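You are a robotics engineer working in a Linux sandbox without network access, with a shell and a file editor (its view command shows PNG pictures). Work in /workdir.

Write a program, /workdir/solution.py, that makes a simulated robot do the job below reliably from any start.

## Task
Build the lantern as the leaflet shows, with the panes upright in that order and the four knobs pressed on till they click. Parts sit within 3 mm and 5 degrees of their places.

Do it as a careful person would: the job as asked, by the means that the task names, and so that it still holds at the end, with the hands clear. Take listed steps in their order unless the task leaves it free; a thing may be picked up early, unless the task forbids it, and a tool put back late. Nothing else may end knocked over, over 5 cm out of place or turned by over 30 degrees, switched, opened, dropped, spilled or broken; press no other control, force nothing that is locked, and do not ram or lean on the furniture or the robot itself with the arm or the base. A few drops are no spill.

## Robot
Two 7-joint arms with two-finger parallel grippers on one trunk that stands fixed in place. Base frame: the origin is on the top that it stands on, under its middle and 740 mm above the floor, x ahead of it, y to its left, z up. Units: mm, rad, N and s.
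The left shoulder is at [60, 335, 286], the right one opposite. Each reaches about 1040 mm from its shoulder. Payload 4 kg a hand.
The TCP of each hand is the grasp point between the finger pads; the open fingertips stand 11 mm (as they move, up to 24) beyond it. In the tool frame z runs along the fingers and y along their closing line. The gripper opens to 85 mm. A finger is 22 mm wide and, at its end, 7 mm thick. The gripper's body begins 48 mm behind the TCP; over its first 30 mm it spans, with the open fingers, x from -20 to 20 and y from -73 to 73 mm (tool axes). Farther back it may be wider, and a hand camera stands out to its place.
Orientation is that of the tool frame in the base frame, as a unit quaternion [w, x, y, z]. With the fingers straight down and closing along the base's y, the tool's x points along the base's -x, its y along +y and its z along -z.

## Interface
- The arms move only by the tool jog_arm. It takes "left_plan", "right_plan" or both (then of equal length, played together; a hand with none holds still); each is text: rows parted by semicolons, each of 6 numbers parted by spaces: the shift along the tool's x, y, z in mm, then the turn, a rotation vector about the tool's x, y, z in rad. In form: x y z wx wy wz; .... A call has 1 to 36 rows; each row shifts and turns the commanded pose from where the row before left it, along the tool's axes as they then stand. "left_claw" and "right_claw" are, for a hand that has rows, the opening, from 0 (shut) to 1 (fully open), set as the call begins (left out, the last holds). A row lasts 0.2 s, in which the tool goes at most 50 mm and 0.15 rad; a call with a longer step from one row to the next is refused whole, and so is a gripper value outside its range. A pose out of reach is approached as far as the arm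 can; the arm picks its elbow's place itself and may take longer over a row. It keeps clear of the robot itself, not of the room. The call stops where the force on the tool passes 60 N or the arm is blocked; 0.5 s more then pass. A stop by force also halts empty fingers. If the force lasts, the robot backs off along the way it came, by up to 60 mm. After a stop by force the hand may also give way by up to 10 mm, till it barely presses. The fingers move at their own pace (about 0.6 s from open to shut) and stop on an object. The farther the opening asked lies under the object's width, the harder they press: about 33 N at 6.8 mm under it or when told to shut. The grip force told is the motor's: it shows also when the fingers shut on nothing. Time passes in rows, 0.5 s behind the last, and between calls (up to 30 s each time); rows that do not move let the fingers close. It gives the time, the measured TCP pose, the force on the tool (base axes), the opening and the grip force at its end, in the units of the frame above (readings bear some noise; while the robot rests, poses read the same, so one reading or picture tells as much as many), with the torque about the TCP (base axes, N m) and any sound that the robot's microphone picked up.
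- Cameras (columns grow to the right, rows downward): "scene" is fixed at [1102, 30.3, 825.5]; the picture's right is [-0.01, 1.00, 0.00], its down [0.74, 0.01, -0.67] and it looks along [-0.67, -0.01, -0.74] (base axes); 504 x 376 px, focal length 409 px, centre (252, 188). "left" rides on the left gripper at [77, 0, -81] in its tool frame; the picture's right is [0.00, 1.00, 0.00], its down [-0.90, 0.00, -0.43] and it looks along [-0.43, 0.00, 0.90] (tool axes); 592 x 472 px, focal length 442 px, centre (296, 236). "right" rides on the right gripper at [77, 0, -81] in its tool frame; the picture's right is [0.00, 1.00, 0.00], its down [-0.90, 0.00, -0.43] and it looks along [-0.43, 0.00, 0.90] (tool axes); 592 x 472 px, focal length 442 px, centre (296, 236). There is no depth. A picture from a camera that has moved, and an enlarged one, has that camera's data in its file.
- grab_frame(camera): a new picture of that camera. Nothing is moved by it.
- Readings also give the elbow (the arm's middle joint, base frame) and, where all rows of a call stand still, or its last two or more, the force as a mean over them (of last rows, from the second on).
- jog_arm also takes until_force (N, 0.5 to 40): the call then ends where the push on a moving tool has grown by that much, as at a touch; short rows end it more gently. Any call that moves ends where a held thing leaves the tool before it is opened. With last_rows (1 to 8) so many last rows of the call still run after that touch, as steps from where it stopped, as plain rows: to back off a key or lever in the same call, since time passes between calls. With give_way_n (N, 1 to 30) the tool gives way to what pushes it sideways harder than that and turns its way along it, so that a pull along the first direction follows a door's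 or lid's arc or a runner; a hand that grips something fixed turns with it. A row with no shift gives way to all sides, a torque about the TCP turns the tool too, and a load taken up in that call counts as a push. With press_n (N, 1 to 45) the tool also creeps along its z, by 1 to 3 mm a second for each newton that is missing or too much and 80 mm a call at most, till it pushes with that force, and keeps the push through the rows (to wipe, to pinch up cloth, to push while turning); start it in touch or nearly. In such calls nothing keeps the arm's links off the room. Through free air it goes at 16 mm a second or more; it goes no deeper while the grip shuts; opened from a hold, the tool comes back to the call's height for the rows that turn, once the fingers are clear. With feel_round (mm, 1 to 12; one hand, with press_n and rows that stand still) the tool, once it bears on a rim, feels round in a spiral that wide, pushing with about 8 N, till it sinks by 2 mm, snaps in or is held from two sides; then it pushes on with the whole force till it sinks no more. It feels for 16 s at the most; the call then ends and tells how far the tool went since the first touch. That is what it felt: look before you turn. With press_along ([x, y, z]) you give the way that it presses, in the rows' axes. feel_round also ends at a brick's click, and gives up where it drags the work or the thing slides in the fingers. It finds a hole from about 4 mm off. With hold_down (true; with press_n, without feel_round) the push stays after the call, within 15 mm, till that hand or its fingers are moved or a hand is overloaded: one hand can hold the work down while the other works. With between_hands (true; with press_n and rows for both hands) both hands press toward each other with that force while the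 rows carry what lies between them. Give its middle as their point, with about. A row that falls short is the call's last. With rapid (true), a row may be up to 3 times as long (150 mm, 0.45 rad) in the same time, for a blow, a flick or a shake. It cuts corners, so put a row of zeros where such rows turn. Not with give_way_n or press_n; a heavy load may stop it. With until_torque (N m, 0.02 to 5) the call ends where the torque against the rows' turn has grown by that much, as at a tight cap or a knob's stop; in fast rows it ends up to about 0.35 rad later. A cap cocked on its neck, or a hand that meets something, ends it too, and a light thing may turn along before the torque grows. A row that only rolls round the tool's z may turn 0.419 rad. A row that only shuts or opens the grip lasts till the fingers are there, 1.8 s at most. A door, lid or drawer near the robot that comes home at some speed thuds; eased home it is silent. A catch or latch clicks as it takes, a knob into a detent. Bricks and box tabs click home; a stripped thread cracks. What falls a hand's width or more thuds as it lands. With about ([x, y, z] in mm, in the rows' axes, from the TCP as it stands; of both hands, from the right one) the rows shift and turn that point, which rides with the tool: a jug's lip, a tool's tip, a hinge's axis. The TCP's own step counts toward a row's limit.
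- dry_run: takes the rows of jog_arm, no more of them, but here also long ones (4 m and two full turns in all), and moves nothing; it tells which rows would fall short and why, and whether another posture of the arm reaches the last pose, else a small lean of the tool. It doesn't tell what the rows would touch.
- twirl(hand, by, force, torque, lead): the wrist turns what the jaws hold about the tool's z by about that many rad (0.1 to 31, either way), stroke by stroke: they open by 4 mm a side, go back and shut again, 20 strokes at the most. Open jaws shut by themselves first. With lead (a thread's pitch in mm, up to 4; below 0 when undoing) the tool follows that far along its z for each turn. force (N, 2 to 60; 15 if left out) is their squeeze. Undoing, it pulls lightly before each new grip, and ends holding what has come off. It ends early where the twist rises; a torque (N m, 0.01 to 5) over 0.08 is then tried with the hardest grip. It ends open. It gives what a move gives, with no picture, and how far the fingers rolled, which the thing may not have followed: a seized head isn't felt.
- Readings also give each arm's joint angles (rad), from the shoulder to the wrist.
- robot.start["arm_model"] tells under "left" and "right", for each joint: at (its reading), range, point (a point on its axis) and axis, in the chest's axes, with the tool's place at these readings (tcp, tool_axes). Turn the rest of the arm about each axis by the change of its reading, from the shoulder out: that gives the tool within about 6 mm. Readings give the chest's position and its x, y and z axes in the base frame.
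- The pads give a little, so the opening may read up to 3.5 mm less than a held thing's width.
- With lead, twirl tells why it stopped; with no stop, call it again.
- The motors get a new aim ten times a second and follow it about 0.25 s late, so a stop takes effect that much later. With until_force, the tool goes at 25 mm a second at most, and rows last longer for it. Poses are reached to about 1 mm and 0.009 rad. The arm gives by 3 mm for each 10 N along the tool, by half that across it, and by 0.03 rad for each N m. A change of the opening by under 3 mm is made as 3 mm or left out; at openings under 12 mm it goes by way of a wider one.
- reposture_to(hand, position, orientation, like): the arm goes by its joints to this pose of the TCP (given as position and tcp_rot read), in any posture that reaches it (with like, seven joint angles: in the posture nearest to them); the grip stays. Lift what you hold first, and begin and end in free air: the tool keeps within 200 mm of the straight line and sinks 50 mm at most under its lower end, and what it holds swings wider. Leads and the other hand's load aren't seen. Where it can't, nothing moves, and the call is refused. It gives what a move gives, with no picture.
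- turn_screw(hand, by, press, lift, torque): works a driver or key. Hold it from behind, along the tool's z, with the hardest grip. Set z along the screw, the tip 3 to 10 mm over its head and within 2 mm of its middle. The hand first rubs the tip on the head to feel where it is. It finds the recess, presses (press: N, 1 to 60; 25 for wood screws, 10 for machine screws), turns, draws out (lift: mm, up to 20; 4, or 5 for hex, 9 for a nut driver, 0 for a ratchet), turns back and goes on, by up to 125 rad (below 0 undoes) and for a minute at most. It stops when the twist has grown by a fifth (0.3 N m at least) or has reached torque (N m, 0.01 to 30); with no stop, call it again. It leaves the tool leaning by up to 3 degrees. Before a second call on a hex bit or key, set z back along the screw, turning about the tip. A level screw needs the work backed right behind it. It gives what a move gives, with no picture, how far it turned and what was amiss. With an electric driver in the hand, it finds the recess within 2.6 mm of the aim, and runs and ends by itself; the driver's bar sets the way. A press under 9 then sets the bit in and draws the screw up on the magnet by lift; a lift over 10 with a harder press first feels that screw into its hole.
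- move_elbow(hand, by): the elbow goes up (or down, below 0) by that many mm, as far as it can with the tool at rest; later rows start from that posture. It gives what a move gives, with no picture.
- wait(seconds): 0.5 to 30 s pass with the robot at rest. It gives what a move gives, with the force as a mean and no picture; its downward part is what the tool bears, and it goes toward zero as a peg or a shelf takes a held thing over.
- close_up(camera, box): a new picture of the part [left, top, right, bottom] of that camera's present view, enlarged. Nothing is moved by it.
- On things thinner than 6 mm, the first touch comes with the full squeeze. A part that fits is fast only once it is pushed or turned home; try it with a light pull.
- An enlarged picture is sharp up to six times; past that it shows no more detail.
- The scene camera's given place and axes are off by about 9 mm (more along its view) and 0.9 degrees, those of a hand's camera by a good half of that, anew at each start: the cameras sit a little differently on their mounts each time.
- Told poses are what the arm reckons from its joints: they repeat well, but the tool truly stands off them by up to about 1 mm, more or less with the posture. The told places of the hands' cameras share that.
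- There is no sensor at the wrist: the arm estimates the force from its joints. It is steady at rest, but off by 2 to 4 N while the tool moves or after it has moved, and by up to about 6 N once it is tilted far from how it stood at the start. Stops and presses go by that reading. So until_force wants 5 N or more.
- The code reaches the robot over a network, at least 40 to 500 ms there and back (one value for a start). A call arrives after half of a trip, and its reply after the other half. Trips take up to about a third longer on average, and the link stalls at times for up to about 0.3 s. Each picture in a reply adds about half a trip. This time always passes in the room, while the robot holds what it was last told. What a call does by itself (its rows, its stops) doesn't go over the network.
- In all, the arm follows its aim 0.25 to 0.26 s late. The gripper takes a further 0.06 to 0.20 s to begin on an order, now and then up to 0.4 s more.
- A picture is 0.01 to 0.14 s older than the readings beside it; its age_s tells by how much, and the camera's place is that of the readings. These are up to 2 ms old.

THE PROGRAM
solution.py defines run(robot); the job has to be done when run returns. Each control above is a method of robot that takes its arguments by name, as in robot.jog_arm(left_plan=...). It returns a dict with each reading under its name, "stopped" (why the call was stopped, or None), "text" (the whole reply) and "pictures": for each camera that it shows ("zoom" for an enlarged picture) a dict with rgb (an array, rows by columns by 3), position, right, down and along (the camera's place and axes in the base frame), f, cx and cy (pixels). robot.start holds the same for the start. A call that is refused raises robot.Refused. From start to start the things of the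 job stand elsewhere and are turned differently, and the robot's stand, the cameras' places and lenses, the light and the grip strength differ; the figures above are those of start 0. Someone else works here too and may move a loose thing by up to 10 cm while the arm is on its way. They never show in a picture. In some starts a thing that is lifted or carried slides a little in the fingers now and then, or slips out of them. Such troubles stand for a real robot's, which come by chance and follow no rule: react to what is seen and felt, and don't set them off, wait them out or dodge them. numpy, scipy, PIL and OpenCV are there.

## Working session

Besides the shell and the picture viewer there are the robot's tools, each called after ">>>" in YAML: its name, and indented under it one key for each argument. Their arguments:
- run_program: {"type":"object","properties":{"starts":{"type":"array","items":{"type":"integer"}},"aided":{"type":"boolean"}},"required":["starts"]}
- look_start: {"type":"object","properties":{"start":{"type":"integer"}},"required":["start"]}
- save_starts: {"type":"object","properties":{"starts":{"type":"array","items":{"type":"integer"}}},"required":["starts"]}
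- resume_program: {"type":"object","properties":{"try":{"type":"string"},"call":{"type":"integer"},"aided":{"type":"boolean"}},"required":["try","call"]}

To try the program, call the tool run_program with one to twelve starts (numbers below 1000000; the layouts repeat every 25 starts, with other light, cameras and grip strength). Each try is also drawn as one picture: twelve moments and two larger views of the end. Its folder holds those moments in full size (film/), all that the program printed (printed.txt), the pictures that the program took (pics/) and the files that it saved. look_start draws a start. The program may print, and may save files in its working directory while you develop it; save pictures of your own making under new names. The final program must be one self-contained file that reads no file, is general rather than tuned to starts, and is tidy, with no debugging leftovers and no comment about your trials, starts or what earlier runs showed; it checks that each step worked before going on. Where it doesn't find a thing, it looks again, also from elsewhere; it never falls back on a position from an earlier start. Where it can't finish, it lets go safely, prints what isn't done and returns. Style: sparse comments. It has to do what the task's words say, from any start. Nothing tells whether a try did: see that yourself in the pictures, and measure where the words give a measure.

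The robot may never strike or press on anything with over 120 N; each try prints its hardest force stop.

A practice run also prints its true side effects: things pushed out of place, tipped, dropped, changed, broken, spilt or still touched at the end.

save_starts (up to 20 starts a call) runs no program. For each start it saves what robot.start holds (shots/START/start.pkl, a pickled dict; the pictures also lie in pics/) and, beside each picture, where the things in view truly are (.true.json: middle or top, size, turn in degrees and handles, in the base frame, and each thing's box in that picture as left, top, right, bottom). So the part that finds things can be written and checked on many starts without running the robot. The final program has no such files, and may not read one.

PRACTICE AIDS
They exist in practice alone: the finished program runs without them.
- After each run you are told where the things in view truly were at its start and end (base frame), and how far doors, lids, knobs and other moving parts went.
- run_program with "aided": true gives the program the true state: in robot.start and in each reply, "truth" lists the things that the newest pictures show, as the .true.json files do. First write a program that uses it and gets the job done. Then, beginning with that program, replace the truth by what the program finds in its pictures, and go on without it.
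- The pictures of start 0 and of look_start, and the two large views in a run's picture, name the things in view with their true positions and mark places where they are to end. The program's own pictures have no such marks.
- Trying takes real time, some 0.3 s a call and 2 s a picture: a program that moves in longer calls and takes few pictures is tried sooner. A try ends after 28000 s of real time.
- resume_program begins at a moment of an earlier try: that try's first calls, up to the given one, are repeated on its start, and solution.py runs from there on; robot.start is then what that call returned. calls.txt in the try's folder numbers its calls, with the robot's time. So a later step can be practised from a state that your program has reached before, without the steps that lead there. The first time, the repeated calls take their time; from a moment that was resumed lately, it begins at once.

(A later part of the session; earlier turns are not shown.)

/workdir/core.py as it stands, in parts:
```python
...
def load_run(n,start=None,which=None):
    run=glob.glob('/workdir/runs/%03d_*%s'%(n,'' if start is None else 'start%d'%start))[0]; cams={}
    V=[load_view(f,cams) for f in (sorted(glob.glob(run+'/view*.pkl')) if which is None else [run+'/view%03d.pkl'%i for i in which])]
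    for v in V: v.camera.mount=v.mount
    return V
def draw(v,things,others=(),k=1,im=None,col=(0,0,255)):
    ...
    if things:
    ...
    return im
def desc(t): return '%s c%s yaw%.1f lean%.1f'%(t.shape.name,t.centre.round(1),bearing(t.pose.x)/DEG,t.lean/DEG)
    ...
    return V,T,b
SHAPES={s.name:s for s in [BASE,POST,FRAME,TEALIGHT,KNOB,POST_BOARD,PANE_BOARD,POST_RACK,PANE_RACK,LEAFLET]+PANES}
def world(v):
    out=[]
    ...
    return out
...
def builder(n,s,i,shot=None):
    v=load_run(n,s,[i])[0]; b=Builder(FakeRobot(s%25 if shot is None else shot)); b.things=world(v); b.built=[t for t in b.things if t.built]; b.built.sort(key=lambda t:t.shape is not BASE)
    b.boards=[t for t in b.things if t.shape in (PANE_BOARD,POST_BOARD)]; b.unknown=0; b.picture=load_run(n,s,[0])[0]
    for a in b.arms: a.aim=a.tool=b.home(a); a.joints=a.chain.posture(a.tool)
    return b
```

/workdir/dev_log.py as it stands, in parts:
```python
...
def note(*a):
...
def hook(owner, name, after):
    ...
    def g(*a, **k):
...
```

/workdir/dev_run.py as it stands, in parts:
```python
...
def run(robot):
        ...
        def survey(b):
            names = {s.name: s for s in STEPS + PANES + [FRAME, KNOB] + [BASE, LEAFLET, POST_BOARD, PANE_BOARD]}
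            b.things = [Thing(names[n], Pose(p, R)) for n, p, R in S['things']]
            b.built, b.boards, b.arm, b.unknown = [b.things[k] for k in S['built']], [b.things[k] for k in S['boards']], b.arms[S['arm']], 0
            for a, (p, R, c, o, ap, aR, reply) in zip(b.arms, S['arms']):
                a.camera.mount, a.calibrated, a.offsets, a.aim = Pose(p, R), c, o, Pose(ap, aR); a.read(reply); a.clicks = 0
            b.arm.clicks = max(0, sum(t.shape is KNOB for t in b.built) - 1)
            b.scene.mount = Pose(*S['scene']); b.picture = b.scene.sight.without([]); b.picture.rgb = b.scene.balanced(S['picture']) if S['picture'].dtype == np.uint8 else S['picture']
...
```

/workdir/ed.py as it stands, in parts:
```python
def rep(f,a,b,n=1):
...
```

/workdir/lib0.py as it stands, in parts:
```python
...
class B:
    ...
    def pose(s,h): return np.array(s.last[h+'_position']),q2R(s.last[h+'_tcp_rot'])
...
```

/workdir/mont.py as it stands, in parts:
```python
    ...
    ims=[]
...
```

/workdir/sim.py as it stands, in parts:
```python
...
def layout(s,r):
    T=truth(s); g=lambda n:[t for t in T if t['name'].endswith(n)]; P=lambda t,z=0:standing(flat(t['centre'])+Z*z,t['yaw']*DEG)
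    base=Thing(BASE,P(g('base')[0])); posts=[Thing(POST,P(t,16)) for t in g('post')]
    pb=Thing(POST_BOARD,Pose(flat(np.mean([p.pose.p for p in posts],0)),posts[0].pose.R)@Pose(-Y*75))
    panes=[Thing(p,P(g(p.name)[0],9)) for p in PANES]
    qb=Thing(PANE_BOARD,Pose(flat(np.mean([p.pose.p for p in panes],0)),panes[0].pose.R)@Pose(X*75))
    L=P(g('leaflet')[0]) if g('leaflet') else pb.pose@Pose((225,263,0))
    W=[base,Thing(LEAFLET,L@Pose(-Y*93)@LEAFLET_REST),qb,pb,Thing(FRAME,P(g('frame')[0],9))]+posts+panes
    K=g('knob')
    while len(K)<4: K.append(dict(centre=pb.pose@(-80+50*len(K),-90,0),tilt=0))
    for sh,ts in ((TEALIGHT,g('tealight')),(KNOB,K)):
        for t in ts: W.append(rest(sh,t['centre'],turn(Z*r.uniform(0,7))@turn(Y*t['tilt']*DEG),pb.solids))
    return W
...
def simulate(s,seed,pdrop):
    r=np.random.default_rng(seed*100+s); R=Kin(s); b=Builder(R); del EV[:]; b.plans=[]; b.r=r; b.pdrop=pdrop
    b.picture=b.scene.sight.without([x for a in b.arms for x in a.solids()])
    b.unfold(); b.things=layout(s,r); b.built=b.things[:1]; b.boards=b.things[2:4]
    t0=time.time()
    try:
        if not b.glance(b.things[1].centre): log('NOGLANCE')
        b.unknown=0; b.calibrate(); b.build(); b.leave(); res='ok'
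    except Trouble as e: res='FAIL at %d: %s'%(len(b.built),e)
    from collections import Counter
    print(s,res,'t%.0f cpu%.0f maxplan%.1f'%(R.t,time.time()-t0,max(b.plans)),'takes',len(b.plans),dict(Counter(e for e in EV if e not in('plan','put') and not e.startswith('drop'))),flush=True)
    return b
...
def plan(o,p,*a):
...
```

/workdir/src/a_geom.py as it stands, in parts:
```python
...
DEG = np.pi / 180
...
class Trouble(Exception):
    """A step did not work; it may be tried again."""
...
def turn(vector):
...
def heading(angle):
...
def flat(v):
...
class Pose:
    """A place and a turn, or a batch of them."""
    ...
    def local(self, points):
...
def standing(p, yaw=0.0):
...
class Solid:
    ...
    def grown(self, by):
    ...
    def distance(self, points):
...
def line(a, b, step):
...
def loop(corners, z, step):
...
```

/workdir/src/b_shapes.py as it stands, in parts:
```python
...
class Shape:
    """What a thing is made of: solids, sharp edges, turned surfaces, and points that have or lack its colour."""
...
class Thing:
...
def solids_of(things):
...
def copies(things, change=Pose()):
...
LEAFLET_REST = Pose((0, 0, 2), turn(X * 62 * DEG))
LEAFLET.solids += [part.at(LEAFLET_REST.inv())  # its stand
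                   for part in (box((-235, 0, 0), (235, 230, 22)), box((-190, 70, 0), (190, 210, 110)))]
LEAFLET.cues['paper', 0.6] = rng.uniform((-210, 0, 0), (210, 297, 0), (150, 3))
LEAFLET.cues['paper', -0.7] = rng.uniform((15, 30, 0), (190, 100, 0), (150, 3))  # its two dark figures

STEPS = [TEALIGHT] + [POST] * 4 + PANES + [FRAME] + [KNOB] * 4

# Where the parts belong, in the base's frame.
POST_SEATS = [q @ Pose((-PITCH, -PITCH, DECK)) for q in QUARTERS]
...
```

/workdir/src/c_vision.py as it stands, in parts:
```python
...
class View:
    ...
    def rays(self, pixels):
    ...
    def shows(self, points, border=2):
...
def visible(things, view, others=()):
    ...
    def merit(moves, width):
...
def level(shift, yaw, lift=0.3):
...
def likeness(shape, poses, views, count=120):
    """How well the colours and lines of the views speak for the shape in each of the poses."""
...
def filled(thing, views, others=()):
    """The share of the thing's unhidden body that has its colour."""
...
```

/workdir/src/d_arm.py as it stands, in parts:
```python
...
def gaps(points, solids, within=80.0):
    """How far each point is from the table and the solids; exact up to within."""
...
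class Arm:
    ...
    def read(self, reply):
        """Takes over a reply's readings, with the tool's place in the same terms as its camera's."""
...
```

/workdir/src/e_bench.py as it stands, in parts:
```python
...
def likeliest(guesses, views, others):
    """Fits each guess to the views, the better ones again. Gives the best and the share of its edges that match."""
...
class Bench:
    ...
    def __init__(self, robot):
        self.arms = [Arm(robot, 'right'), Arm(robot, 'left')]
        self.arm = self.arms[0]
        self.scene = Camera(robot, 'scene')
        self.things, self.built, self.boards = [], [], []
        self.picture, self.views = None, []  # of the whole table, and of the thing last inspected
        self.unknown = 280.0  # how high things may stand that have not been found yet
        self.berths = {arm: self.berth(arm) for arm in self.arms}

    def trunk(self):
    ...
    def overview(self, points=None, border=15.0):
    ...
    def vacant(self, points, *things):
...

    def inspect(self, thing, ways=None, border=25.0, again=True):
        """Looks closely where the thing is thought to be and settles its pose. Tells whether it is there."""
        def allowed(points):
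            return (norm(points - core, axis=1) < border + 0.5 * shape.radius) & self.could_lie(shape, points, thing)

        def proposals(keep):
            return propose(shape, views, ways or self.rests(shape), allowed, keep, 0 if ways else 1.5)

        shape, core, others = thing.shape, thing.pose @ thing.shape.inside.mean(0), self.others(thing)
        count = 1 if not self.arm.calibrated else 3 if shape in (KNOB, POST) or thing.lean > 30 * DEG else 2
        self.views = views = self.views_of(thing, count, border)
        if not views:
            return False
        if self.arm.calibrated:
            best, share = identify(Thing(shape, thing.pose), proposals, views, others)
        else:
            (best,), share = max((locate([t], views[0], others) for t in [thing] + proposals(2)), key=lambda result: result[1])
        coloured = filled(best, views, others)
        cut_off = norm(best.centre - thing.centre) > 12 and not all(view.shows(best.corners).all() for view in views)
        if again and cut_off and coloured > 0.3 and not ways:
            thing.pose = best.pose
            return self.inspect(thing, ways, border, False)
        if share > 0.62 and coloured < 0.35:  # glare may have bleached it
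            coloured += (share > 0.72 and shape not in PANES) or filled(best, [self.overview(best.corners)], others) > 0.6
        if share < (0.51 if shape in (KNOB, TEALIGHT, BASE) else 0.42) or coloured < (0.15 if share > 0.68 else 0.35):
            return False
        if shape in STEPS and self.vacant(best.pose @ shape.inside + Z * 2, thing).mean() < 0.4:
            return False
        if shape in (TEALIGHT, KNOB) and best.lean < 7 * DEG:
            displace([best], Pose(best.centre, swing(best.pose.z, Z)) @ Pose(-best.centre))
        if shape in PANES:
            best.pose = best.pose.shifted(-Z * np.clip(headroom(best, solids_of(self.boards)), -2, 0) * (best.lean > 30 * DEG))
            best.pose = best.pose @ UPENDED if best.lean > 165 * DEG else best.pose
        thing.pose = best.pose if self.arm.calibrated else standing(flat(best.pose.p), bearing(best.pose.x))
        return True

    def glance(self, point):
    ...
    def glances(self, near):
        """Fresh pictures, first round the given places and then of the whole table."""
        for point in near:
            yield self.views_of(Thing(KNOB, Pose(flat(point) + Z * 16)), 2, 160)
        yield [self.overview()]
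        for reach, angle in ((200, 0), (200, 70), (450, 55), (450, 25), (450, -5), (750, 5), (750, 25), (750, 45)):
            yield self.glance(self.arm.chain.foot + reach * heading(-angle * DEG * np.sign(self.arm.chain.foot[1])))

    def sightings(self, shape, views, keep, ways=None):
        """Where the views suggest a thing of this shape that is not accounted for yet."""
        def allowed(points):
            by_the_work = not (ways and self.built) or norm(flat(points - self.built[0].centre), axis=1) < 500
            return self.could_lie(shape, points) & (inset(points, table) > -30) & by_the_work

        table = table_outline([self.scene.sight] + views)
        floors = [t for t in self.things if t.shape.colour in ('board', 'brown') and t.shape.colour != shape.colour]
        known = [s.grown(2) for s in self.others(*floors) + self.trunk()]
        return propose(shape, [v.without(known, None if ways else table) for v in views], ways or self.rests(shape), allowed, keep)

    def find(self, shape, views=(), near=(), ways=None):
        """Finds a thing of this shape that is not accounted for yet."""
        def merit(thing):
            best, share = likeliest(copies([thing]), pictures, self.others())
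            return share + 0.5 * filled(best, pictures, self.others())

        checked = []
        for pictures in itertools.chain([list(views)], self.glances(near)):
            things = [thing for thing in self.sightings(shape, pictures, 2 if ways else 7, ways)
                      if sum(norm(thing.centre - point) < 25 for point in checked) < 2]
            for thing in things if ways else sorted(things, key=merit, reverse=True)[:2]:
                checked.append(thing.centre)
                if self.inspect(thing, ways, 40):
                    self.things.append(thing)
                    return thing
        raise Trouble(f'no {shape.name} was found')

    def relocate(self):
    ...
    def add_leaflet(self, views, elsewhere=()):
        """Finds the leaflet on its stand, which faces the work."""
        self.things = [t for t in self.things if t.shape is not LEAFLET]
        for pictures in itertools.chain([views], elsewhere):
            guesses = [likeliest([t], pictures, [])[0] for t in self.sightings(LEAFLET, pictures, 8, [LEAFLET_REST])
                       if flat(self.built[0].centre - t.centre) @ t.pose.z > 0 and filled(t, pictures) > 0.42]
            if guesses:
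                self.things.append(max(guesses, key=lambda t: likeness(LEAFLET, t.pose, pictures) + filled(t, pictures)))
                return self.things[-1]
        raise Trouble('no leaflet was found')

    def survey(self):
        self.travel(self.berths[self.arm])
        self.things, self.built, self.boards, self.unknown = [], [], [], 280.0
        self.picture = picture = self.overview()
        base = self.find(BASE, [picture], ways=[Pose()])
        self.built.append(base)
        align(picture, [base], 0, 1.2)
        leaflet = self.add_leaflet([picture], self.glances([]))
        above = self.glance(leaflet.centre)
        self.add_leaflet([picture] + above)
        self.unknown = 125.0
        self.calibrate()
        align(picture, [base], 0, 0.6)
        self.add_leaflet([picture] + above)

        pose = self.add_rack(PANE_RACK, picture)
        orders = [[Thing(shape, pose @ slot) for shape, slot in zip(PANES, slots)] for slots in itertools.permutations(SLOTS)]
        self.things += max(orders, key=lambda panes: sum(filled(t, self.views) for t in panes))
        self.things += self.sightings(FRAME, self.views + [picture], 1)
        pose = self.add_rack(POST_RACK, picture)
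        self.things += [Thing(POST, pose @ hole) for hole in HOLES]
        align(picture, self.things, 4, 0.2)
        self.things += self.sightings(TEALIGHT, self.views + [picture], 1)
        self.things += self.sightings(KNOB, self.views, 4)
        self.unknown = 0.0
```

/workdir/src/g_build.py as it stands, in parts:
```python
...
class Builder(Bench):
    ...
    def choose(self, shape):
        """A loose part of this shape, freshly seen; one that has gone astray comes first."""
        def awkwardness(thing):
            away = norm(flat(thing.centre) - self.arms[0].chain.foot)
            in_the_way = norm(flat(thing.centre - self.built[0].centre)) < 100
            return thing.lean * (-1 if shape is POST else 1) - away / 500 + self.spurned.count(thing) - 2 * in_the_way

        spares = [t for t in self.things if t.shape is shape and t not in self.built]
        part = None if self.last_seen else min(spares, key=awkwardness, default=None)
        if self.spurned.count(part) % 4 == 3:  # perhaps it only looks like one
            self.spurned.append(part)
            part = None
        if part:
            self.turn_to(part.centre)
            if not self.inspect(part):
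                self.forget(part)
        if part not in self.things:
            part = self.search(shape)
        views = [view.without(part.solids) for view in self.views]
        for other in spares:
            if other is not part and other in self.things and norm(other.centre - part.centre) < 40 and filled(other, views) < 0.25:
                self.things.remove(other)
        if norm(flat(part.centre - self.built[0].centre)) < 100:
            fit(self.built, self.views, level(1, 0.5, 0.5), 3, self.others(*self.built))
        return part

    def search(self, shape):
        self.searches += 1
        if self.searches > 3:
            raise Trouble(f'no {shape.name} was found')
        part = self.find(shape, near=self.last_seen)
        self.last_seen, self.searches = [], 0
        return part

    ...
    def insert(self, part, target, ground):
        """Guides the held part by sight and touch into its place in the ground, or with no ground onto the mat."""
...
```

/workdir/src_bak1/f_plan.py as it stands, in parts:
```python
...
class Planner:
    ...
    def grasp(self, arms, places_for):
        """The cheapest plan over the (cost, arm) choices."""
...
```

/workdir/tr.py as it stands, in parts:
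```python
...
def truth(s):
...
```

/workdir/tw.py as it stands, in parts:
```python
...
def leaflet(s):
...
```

View /workdir/v/a.png

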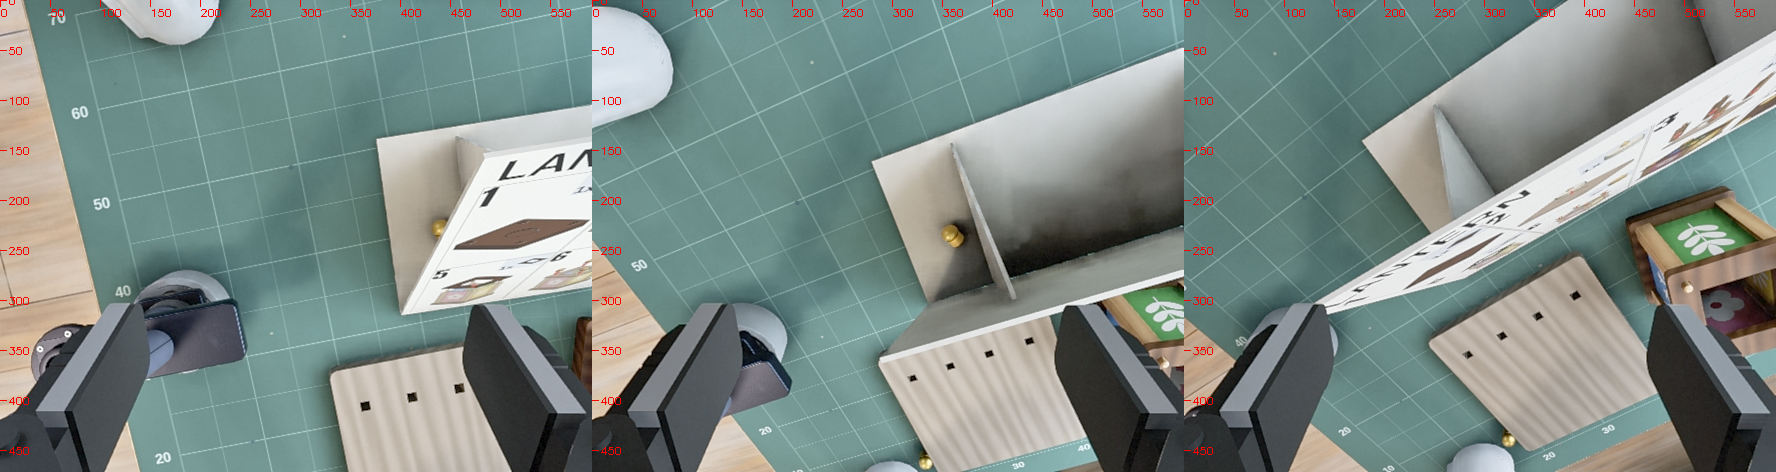

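```bash
cd /workdir && cat > /tmp/k.py <<'E'
import sys; sys.path.insert(0,'/workdir')
from core import *
V=load_run(37,187,[0,1])+load_run(36,187,[172])
T=standing(np.array([445,41,0.]),-3*DEG)
def at(v,px,z):
    r=v.rays(np.array([px],float))[0]; return T.local(v.pose.p+r*(z-v.pose.p[2])/r[2])
print('plate',at(V[0],(377,139),3),at(V[1],(280,161),3),at(V[2],(178,142),3))
print('fin tip',at(V[0],(457,136),3),at(V[1],(360,144),3),at(V[2],(252,105),3),'fin2',at(V[2],(531,58),3))
print('sheet low',at(V[0],(402,314),0),'top',at(V[0],(482,154),264),at(V[1],(288,358),264))
for z in (150,180,210): print('apex',z,at(V[1],(421,298),z))
print('knob',T.local(np.array([288,38,12.])))
for t in world(V[0]):
    if t.shape is LEAFLET: print('model',T.local(t.pose.p))
# leaflet model errors over runs
from tr import truth
import re
for d in sorted(glob.glob('runs/034_*')+glob.glob('runs/036_*')):
    s=int(d.split('start')[1]); L=[t for t in truth(s%25) if 'leaflet' in t['name']]
    l=[x for x in open(d+'/log.txt') if '] leaflet' in x][-1]; c=np.array(re.search(r'leaflet c\[(.*?)\]',l).group(1).split(),float); yaw=float(re.search(r'yaw(\S+)',l).group(1))
    if L: print(s,standing(flat(L[0]['centre']),L[0]['yaw']*DEG).local(c)[:2].round(),round(yaw-L[0]['yaw'],1),end='; ')
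E
python3 /tmp/k.py; sed -n '/^def hidden/,$p' src/a_geom.py
```

```text
plate [-211.58   94.76    3.  ] [-211.68   95.6     3.  ] [-213.63   94.2     3.  ]
fin tip [-127.12   85.58    3.  ] [-127.55   84.32    3.  ] [-127.37   84.61    3.  ] fin2 [123.08 -19.29   3.  ]
sheet low [-207.98  -98.67    0.  ] top [-212.29   54.68  264.  ] [-211.43   55.13  264.  ]
apex 150 [-123.59  -14.39  150.  ]
apex 180 [-126.09    7.57  180.  ]
apex 210 [-128.59   29.53  210.  ]
knob [-156.63  -11.21   12.  ]
model [ -3.4  -92.49   3.02]
173 [ -5. -24.] -2.4; 174 [  2. -24.] 0.5; 175 [ -1. -24.] -1.0; 176 [  1. -24.] 0.5; 177 [  2. -24.] 0.0; 178 [  1. -23.] 0.7; 179 [  3. -22.] 1.0; 180 [  3. -23.] 0.1; 181 [  0. -25.] -0.2; 183 [ -2. -23.] -0.7; 181 [  1. -25.] -0.3; 183 [ -2. -25.] -0.2; 184 [  1. -24.] 0.2; 185 [  1. -22.] 0.2; 186 [ -3. -25.] -1.4; 187 [ -4. -21.] 0.1; 190 [ -2. -25.] -0.1; 191 [  2. -24.] -0.2; 192 [  0. -24.] 0.2; 193 [  4. -23.] 0.9; def hidden(points, eye, solids):
    out = np.zeros(len(points), bool)
    rays = unit(points - eye)
    for solid in solids:
        away = solid.pose.p - eye
        near = ~out & (away @ away - (rays @ away) ** 2 < solid.half @ solid.half)
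        if near.any():
            out[near] = solid.hides(points[near], eye)
    return out


# Edges are rows of a point and the edge's direction there.
def line(a, b, step):
    a, b = np.array(a, float), np.array(b, float)
    n = max(2, int(norm(b - a) / step))
    return np.c_[a + np.outer((np.arange(n) + 1) / (n + 1), b - a), np.tile(unit(b - a), (n, 1))]


def loop(corners, z, step):
    return np.vstack([line((*a, z), (*b, z), step) for a, b in zip(corners, np.roll(corners, -1, 0))])


def square(half, z, step, centre=(0, 0)):
    return loop(CORNERS * half + centre, z, step)


def ring(radius, z, centre=(0, 0)):
    angles = np.linspace(0, 2 * np.pi, int(16 + 2.5 * radius), endpoint=False)
    c, s = np.cos(angles), np.sin(angles)
    return np.c_[centre[0] + radius * c, centre[1] + radius * s, z + 0 * c, -s, c, 0 * c]


def moved(edges, pose):
    return np.c_[pose @ edges[:, :3], edges[:, 3:] @ pose.R.T]


def contour(profile, eye):
    """The outline that a body of revolution, given as (radius, height) pairs, shows to eye."""
    profile = np.array(profile, float)
    normals = unit(np.diff(profile, axis=0)[:, ::-1] * (1, -1))
    out = [np.zeros((0, 6))]
    for k, ((r, z), (r2, z2), (nr, nz)) in enumerate(zip(profile, profile[1:], normals)):
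        cos = (r - nz * (eye[2] - z) / max(nr, 1e-6)) / max(norm(eye[:2]), 1e-6)
        if abs(cos) < 1:
            for side in (-1, 1):
                way = heading(bearing(eye) + side * np.arccos(cos))
                out.append(line(way * r + Z * z, way * r2 + Z * z2, 1.5))
        if k and normals[k - 1, 1] < nz:
            rim = ring(r, z)
            sight = np.c_[rim[:, :2] @ eye[:2] / r - r, eye[2] - rim[:, 2]]
            out.append(rim[(sight @ normals[k - 1]) * (sight @ normals[k]) < 0])
    return np.vstack(out)
```

```bash
cd /workdir
cat > /tmp/l.py <<'E'
import glob,re,collections,numpy as np
G=collections.defaultdict(list); Bd=collections.defaultdict(list)
num=lambda l: np.array(re.search(r'c\[(.*?)\]',l).group(1).split(),float)
for f in sorted(sum((glob.glob('runs/%03d_*/log.txt'%n) for n in (23,24,25,29,34,36)),[])):
    tag=f[6:8]+'/'+f.split('start')[1].split('/')[0]; cands=[]; vs=None
    for l in open(f):
        w=l.split('] ',1)[-1].strip(); c=l.split()[0]
        if w.startswith('sightings'): cands=[]; vs=c
        elif w.startswith('likeliest 1 ') and c==vs and 'None' not in w: cands.append((num(w),float(w.split()[-2]),float(w.split()[-1])))
        elif w.startswith('inspect') and cands:
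            p=num(w); k=min(cands,key=lambda x:np.linalg.norm(x[0]-p)); name=w.split(' c[')[0].split()[-1]
            ok='True' in w and tag not in ('36/187',)
            (G if ok else Bd)[name].append((round(k[1]+.5*k[2],2),k[1],k[2],tag,round(np.linalg.norm(k[0]-p))))
            if 'True' in w: cands=[]
for k in set(G)|set(Bd):
    print(k,'GOOD',len(G[k]),[(x[0],x[3],x[4]) for x in sorted(G[k])[:9]],'median',np.median([x[0] for x in G[k]] or [0]))
    print('   BAD',len(Bd[k]),np.percentile([x[0] for x in Bd[k]] or [0],[25,50,75,90,100]).round(2))
E
python3 /tmp/l.py
```

```text
post GOOD 7 [(0.63, '24/147', 29), (0.7, '24/151', 7), (0.81, '24/151', 5), (0.82, '24/147', 1), (0.91, '24/151', 0), (0.92, '25/155', 5), (1.15, '24/147', 5)] median 0.82
   BAD 1 [0.68 0.68 0.68 0.68 0.68]
knob GOOD 11 [(0.58, '36/189', 9), (0.73, '36/184', 11), (0.79, '25/161', 13), (0.84, '25/158', 1), (0.84, '34/180', 2), (0.85, '36/181', 2), (0.85, '24/142', 2), (0.87, '29/1003', 4), (0.89, '29/168', 2)] median 0.85
   BAD 127 [0.48 0.56 0.63 0.69 1.07]
frame GOOD 3 [(1.25, '36/185', 0), (1.29, '29/166', 0), (1.43, '29/168', 1)] median 1.29
   BAD 28 [0.42 0.52 0.76 0.89 1.22]
pane GOOD 1 [(1.16, '25/163', 0)] median 1.16
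   BAD 0 [0. 0. 0. 0. 0.]
tealight GOOD 2 [(1.01, '29/172', 14), (1.08, '24/144', 0)] median 1.045
   BAD 18 [0.59 0.86 1.04 1.19 1.19]
```

```bash
cd /workdir && cat > /tmp/e.py <<'E'
import sys; sys.path.insert(0,'/workdir')
from ed import *
rep('b','''LEAFLET.solids += [part.at(LEAFLET_REST.inv())  # its stand
                   for part in (box((-235, 0, 0), (235, 230, 22)), box((-190, 70, 0), (190, 210, 110)))]
''','')
rep('b','''  # its two dark figures
''','''  # its two dark figures
STAND = Shape('stand', 'board', [box((-210, 0, 0), (210, 190, 3))]
              + [box((x - 2, 32 * k, 60 * k - 60), (x + 2, 205 - 26 * k, 60 * k)) for x in (-126, 126) for k in (1, 2, 3)],
              [loop(CORNERS * (210, 95) + (0, 95), 3, 10)] + [line((x, 179.5, 3), (x, 103, 180), 10) for x in (-126, 126)])
''')
rep('e','''        self.things, self.built, self.boards = [], [], []
        self.picture''','''        self.things, self.built, self.boards, self.easel = [], [], [], []  # the easel is the leaflet and its stand
        self.picture''')
rep('e','''        coloured = filled(best, views, others)
        cut_off = norm(best.centre - thing.centre) > 12 and not all(view.shows(best.corners).all() for view in views)
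        if again and cut_off and coloured > 0.3 and not ways:
            thing.pose = best.pose
            return self.inspect(thing, ways, border, False)
        if share > 0.62 and coloured < 0.35:  # glare may have bleached it
            coloured += (share > 0.72 and shape not in PANES) or filled(best, [self.overview(best.corners)], others) > 0.6
        if share < (0.51 if shape in (KNOB, TEALIGHT, BASE) else 0.42) or coloured < (0.15 if share > 0.68 else 0.35):
            return False
        if shape in STEPS and self.vacant(best.pose @ shape.inside + Z * 2, thing).mean() < 0.4:
            return False
''','''        cut_off = norm(best.centre - thing.centre) > 12 and not all(view.shows(best.corners).all() for view in views)
        if again and cut_off and not ways and filled(best, views, others) > 0.3:
            thing.pose = best.pose
            return self.inspect(thing, ways, border, False)
        if not self.is_real(best, share, thing):
            return False
''')
rep('e','''    def inspect(self, thing, ways=None, border=25.0, again=True):
''','''    def is_real(self, fitted, share, guess):
        """Whether a thing that was fitted to the last views in place of a guess, with this share of its edges, is there."""
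        shape, views, others = fitted.shape, self.views, self.others(guess)
        if share < (0.51 if shape in (KNOB, TEALIGHT, BASE) else 0.42):
            return False
        if shape in STEPS and self.vacant(fitted.pose @ shape.inside + Z * 2, guess).mean() < 0.4:
            return False
        if shape in (KNOB, TEALIGHT):
            shown, whole = (sum(len(visible([fitted], view, solids)) for view in views) for solids in (others, []))
            printed = fitted.centre[2] > 19 and gaps(fitted.centre[None], solids_of(self.easel[:1]))[0] < 12
            if printed or shown < 0.4 * whole:
                return False
        # Glare can bleach a thing; then its edges have to speak for it, or the scene camera.
        return (filled(fitted, views, others) > (0.15 if share > 0.68 else 0.35) or (share > 0.72 and shape.colour == 'brown')
                or (share > 0.62 and filled(fitted, [self.overview(fitted.corners)], others) > 0.6))

    def inspect(self, thing, ways=None, border=25.0, again=True):
''')
rep('e','''        for reach, angle in ((200, 0), (200, 70), (450, 55), (450, 25), (450, -5), (750, 5), (750, 25), (750, 45)):
            yield self.glance(self.arm.chain.foot + reach * heading(-angle * DEG * np.sign(self.arm.chain.foot[1])))
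''','''        foot = self.arm.chain.foot
        points = [foot + reach * heading(-angle * DEG * np.sign(foot[1]))
                  for reach, angle in ((200, 0), (200, 70), (450, 55), (450, 25), (450, -5), (750, 5), (750, 25), (750, 45))]
        points += [stand.pose @ np.array([x, 165, 0]) for stand in self.easel[1:] for x in (-200, 0, 200)]
        for point in sorted(points, key=lambda point: min((norm(point - place) for place in near), default=0)):
            yield self.glance(point)
''')
rep('e','''        known = [s.grown(2) for s in self.others(*floors) + self.trunk()]
''','''        known = [s.grown(2) for s in self.others(*floors) + self.trunk()]
        known += [s.grown(18) for s in solids_of(self.easel[1:]) if shape is not KNOB]
''')
rep('e','''        def merit(thing):
            best, share = likeliest(copies([thing]), pictures, self.others())
            return share + 0.5 * filled(best, pictures, self.others())

        checked = []
        for pictures in itertools.chain([list(views)], self.glances(near)):
            things = [thing for thing in self.sightings(shape, pictures, 2 if ways else 7, ways)
                      if sum(norm(thing.centre - point) < 25 for point in checked) < 2]
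            for thing in things if ways else sorted(things, key=merit, reverse=True)[:2]:
                checked.append(thing.centre)
                if self.inspect(thing, ways, 40):
                    self.things.append(thing)
                    return thing
        raise Trouble(f'no {shape.name} was found')
''','''        def merit(thing, pictures):
            best, share = likeliest(copies([thing]), pictures, self.others())
            return share + 0.5 * filled(best, pictures, self.others())

        def unchecked(thing):
            return sum(norm(thing.centre - point) < 25 for point in checked) < 2

        def candidates():
            """The likely ones of each picture at once, the doubtful ones last."""
            doubtful = {}
            for pictures in itertools.chain([list(views)], self.glances(near)):
                things = filter(unchecked, self.sightings(shape, pictures, 2 if ways else 7, ways))
                marks = {thing: 1 if ways else merit(thing, pictures) for thing in things}
                for thing in sorted(marks, key=marks.get, reverse=True)[:2]:
                    if marks[thing] > 0.68:
                        yield thing
                    else:
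                        doubtful[thing] = marks[thing]
            yield from itertools.islice(filter(unchecked, sorted(doubtful, key=doubtful.get, reverse=True)), 8)

        checked = []
        for candidate in candidates():
            checked.append(candidate.centre)
            if self.inspect(candidate, ways, 40):
                self.things.append(candidate)
                return candidate
        raise Trouble(f'no {shape.name} was found')
''')
rep('e','''        self.things = [t for t in self.things if t.shape is not LEAFLET]
''','''        self.things, self.easel = [t for t in self.things if t not in self.easel], []
''')
rep('e','''                self.things.append(max(guesses, key=lambda t: likeness(LEAFLET, t.pose, pictures) + filled(t, pictures)))
                return self.things[-1]
''','''                leaflet = max(guesses, key=lambda t: likeness(LEAFLET, t.pose, pictures) + filled(t, pictures))
                self.easel = [leaflet, Thing(STAND, leaflet.pose @ LEAFLET_REST.inv())]
                self.things += self.easel
                return leaflet
''')
rep('e','''        self.things, self.built, self.boards, self.unknown = [], [], [], 280.0
''','''        self.things, self.built, self.boards, self.easel, self.unknown = [], [], [], [], 280.0
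''')
rep('g','''            fit(self.built, self.views, level(1, 0.5, 0.5), 3, self.others(*self.built))
        return part
''','''            fit(self.built, self.views, level(1, 0.5, 0.5), 3, self.others(*self.built))
        if shape in (KNOB, TEALIGHT) and min(s.distance(part.centre[None])[0] for s in solids_of(self.easel)) < 45:
            fit(self.easel, self.views + self.glance(part.centre), level(3, 1), 10, self.others(*self.easel))
        return part
''')
rep('g','''            raise Trouble(f'no {shape.name} was found')
        part = self.find(''','''            raise Trouble(f'no {shape.name} was found')
        if self.searches > 1:
            self.use(next(arm for arm in self.arms if arm is not self.arm))
        part = self.find(''')
E
python3 /tmp/e.py && python3 - <<'E'
import re
s=open('/workdir/dev_run.py').read()
s=s.replace("[BASE, LEAFLET, POST_BOARD","[BASE, LEAFLET, STAND, POST_BOARD")
s=s.replace("            for a, (p, R, c, o, ap, aR, reply) in zip(b.arms, S['arms']):\n","""            b.easel = [t for t in b.things if t.shape in (LEAFLET, STAND)]
            if len(b.easel) < 2: b.easel.append(Thing(STAND, b.easel[0].pose @ LEAFLET_REST.inv())); b.things.append(b.easel[1])
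            for a, (p, R, c, o, ap, aR, reply) in zip(b.arms, S['arms']):
                a.reply = reply
""")
s+="hook(Bench, 'is_real', lambda r, b, f, sh, g: f.shape in (KNOB, TEALIGHT) and note('  real', bool(r), desc(f), round(sh, 2), [sum(len(visible([f], v, o)) for v in b.views) for o in (b.others(g), [])]))\n"
open('/workdir/dev_run.py','w').write(s)
s=open('/workdir/core.py').read()
s=s.replace("PANE_RACK,LEAFLET]","PANE_RACK,LEAFLET,STAND]").replace("b.unknown=0; b.picture","b.easel=[t for t in b.things if t.shape in (LEAFLET,STAND)]; b.unknown=0; b.picture")
open('/workdir/core.py','w').write(s)
s=open('/workdir/sim.py').read()
s=s.replace("    K=g('knob')\n","    W.append(Thing(STAND,L@Pose(-Y*93)))\n    K=g('knob')\n").replace("b.boards=b.things[2:4]","b.boards=b.things[2:4]; b.easel=[t for t in b.things if t.shape in (LEAFLET,STAND)]")
open('/workdir/sim.py','w').write(s)
E
cat > /tmp/m.py <<'E'
import sys; sys.path.insert(0,'/workdir')
from core import *
b=builder(37,187,1); b.easel.append(Thing(STAND,b.easel[0].pose@LEAFLET_REST.inv())); b.things.append(b.easel[1])
V=load_run(37,187,[0,1])
print(desc(b.easel[0]), fit(b.easel,V[1:],level(3,1),10,b.others(*b.easel)), desc(b.easel[0]))
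cv2.imwrite('v/a.png',np.hstack([draw(v,b.things) for v in V]))
b.things=[t for t in b.things if not (t.shape is KNOB and norm(t.centre-(177,-46,30))<150)]
b.picture=load_run(36,187,[0])[0]
print([desc(t) for t in b.sightings(KNOB,V[1:],4)])
for yaw in (0,90,180,270):
    R=turn(Z*yaw*DEG)@turn(Y*85*DEG); k=Thing(KNOB,Pose(np.array([288,38,12.])-R@KNOB.centre,R)); b.things.append(k)
    r=b.plan(k); print(yaw, r and (r.arm.name,round(r.cost,1),(r.pose@r.grasp.hand).z,r.grasp.exact)); b.things.remove(k)
E
python3 /tmp/m.py
```

```text
leaflet c[440.3  19.8 133.4] yaw-2.9 lean62.0 0.8333853483200073 leaflet c[442.5  20.5 133.4] yaw-2.4 lean62.0
['knob c[285.2  48.   27.3] yaw-10.9 lean140.0', 'knob c[284.8  38.4  10.7] yaw-147.9 lean0.0', 'knob c[304.3  23.3   9.7] yaw-88.7 lean90.0', 'knob c[304.1  38.3  29.7] yaw-87.9 lean90.0']
0 None
90 None
180 None
270 None
```

View /workdir/v/a.png

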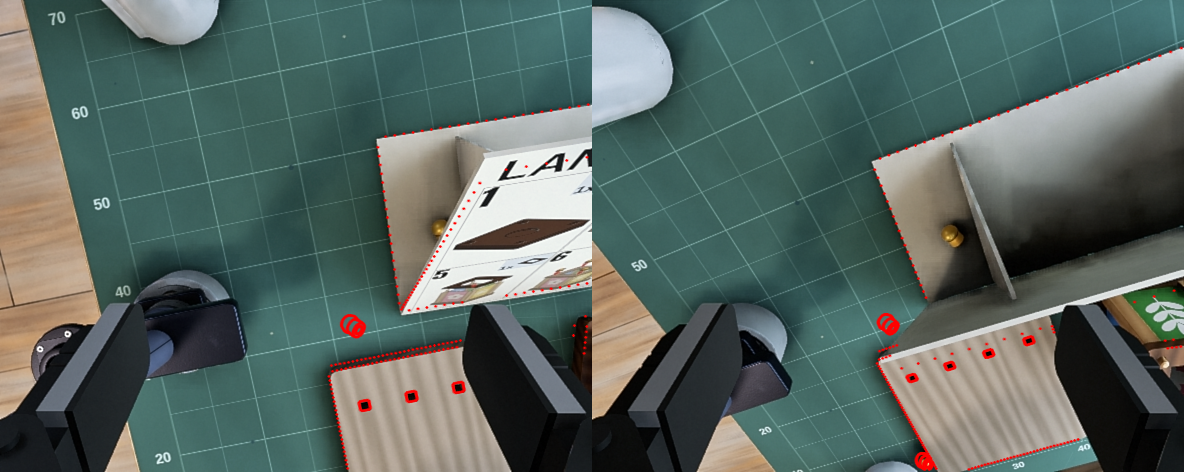

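```bash
cd /workdir; wc -l src/*.py; ls
```

```text
   233 src/a_geom.py
   129 src/b_shapes.py
   374 src/c_vision.py
   374 src/d_arm.py
   380 src/e_bench.py
   140 src/f_plan.py
   482 src/g_build.py
  2112 total
build.py
core.py
dev_data.py
dev_log.py
dev_run.py
ed.py
lg.sh
lib0.py
meas.py
mont.py
old_geom.py
only_posts.txt
pics
runs
seg.sh
shots
show.py
sim.py
sims.sh
solution.py
src
src_bak1
src_bak10
src_bak11
src_bak2
src_bak3
src_bak4
src_bak5
src_bak6
src_bak7
src_bak8
src_bak9
st.py
start0
t.py
t1.py
t2.py
t3.py
t4.py
t5.py
t6.py
t7.py
t8.py
tf.py
tg.py
th.py
ti.py
tj.py
tk.py
tl.py
tm.py
tp.py
tq.py
tr.py
ts.py
tt.py
tv.py
tw.py
tw2.py
tw3.py
tw4.py
ty.py
v
```

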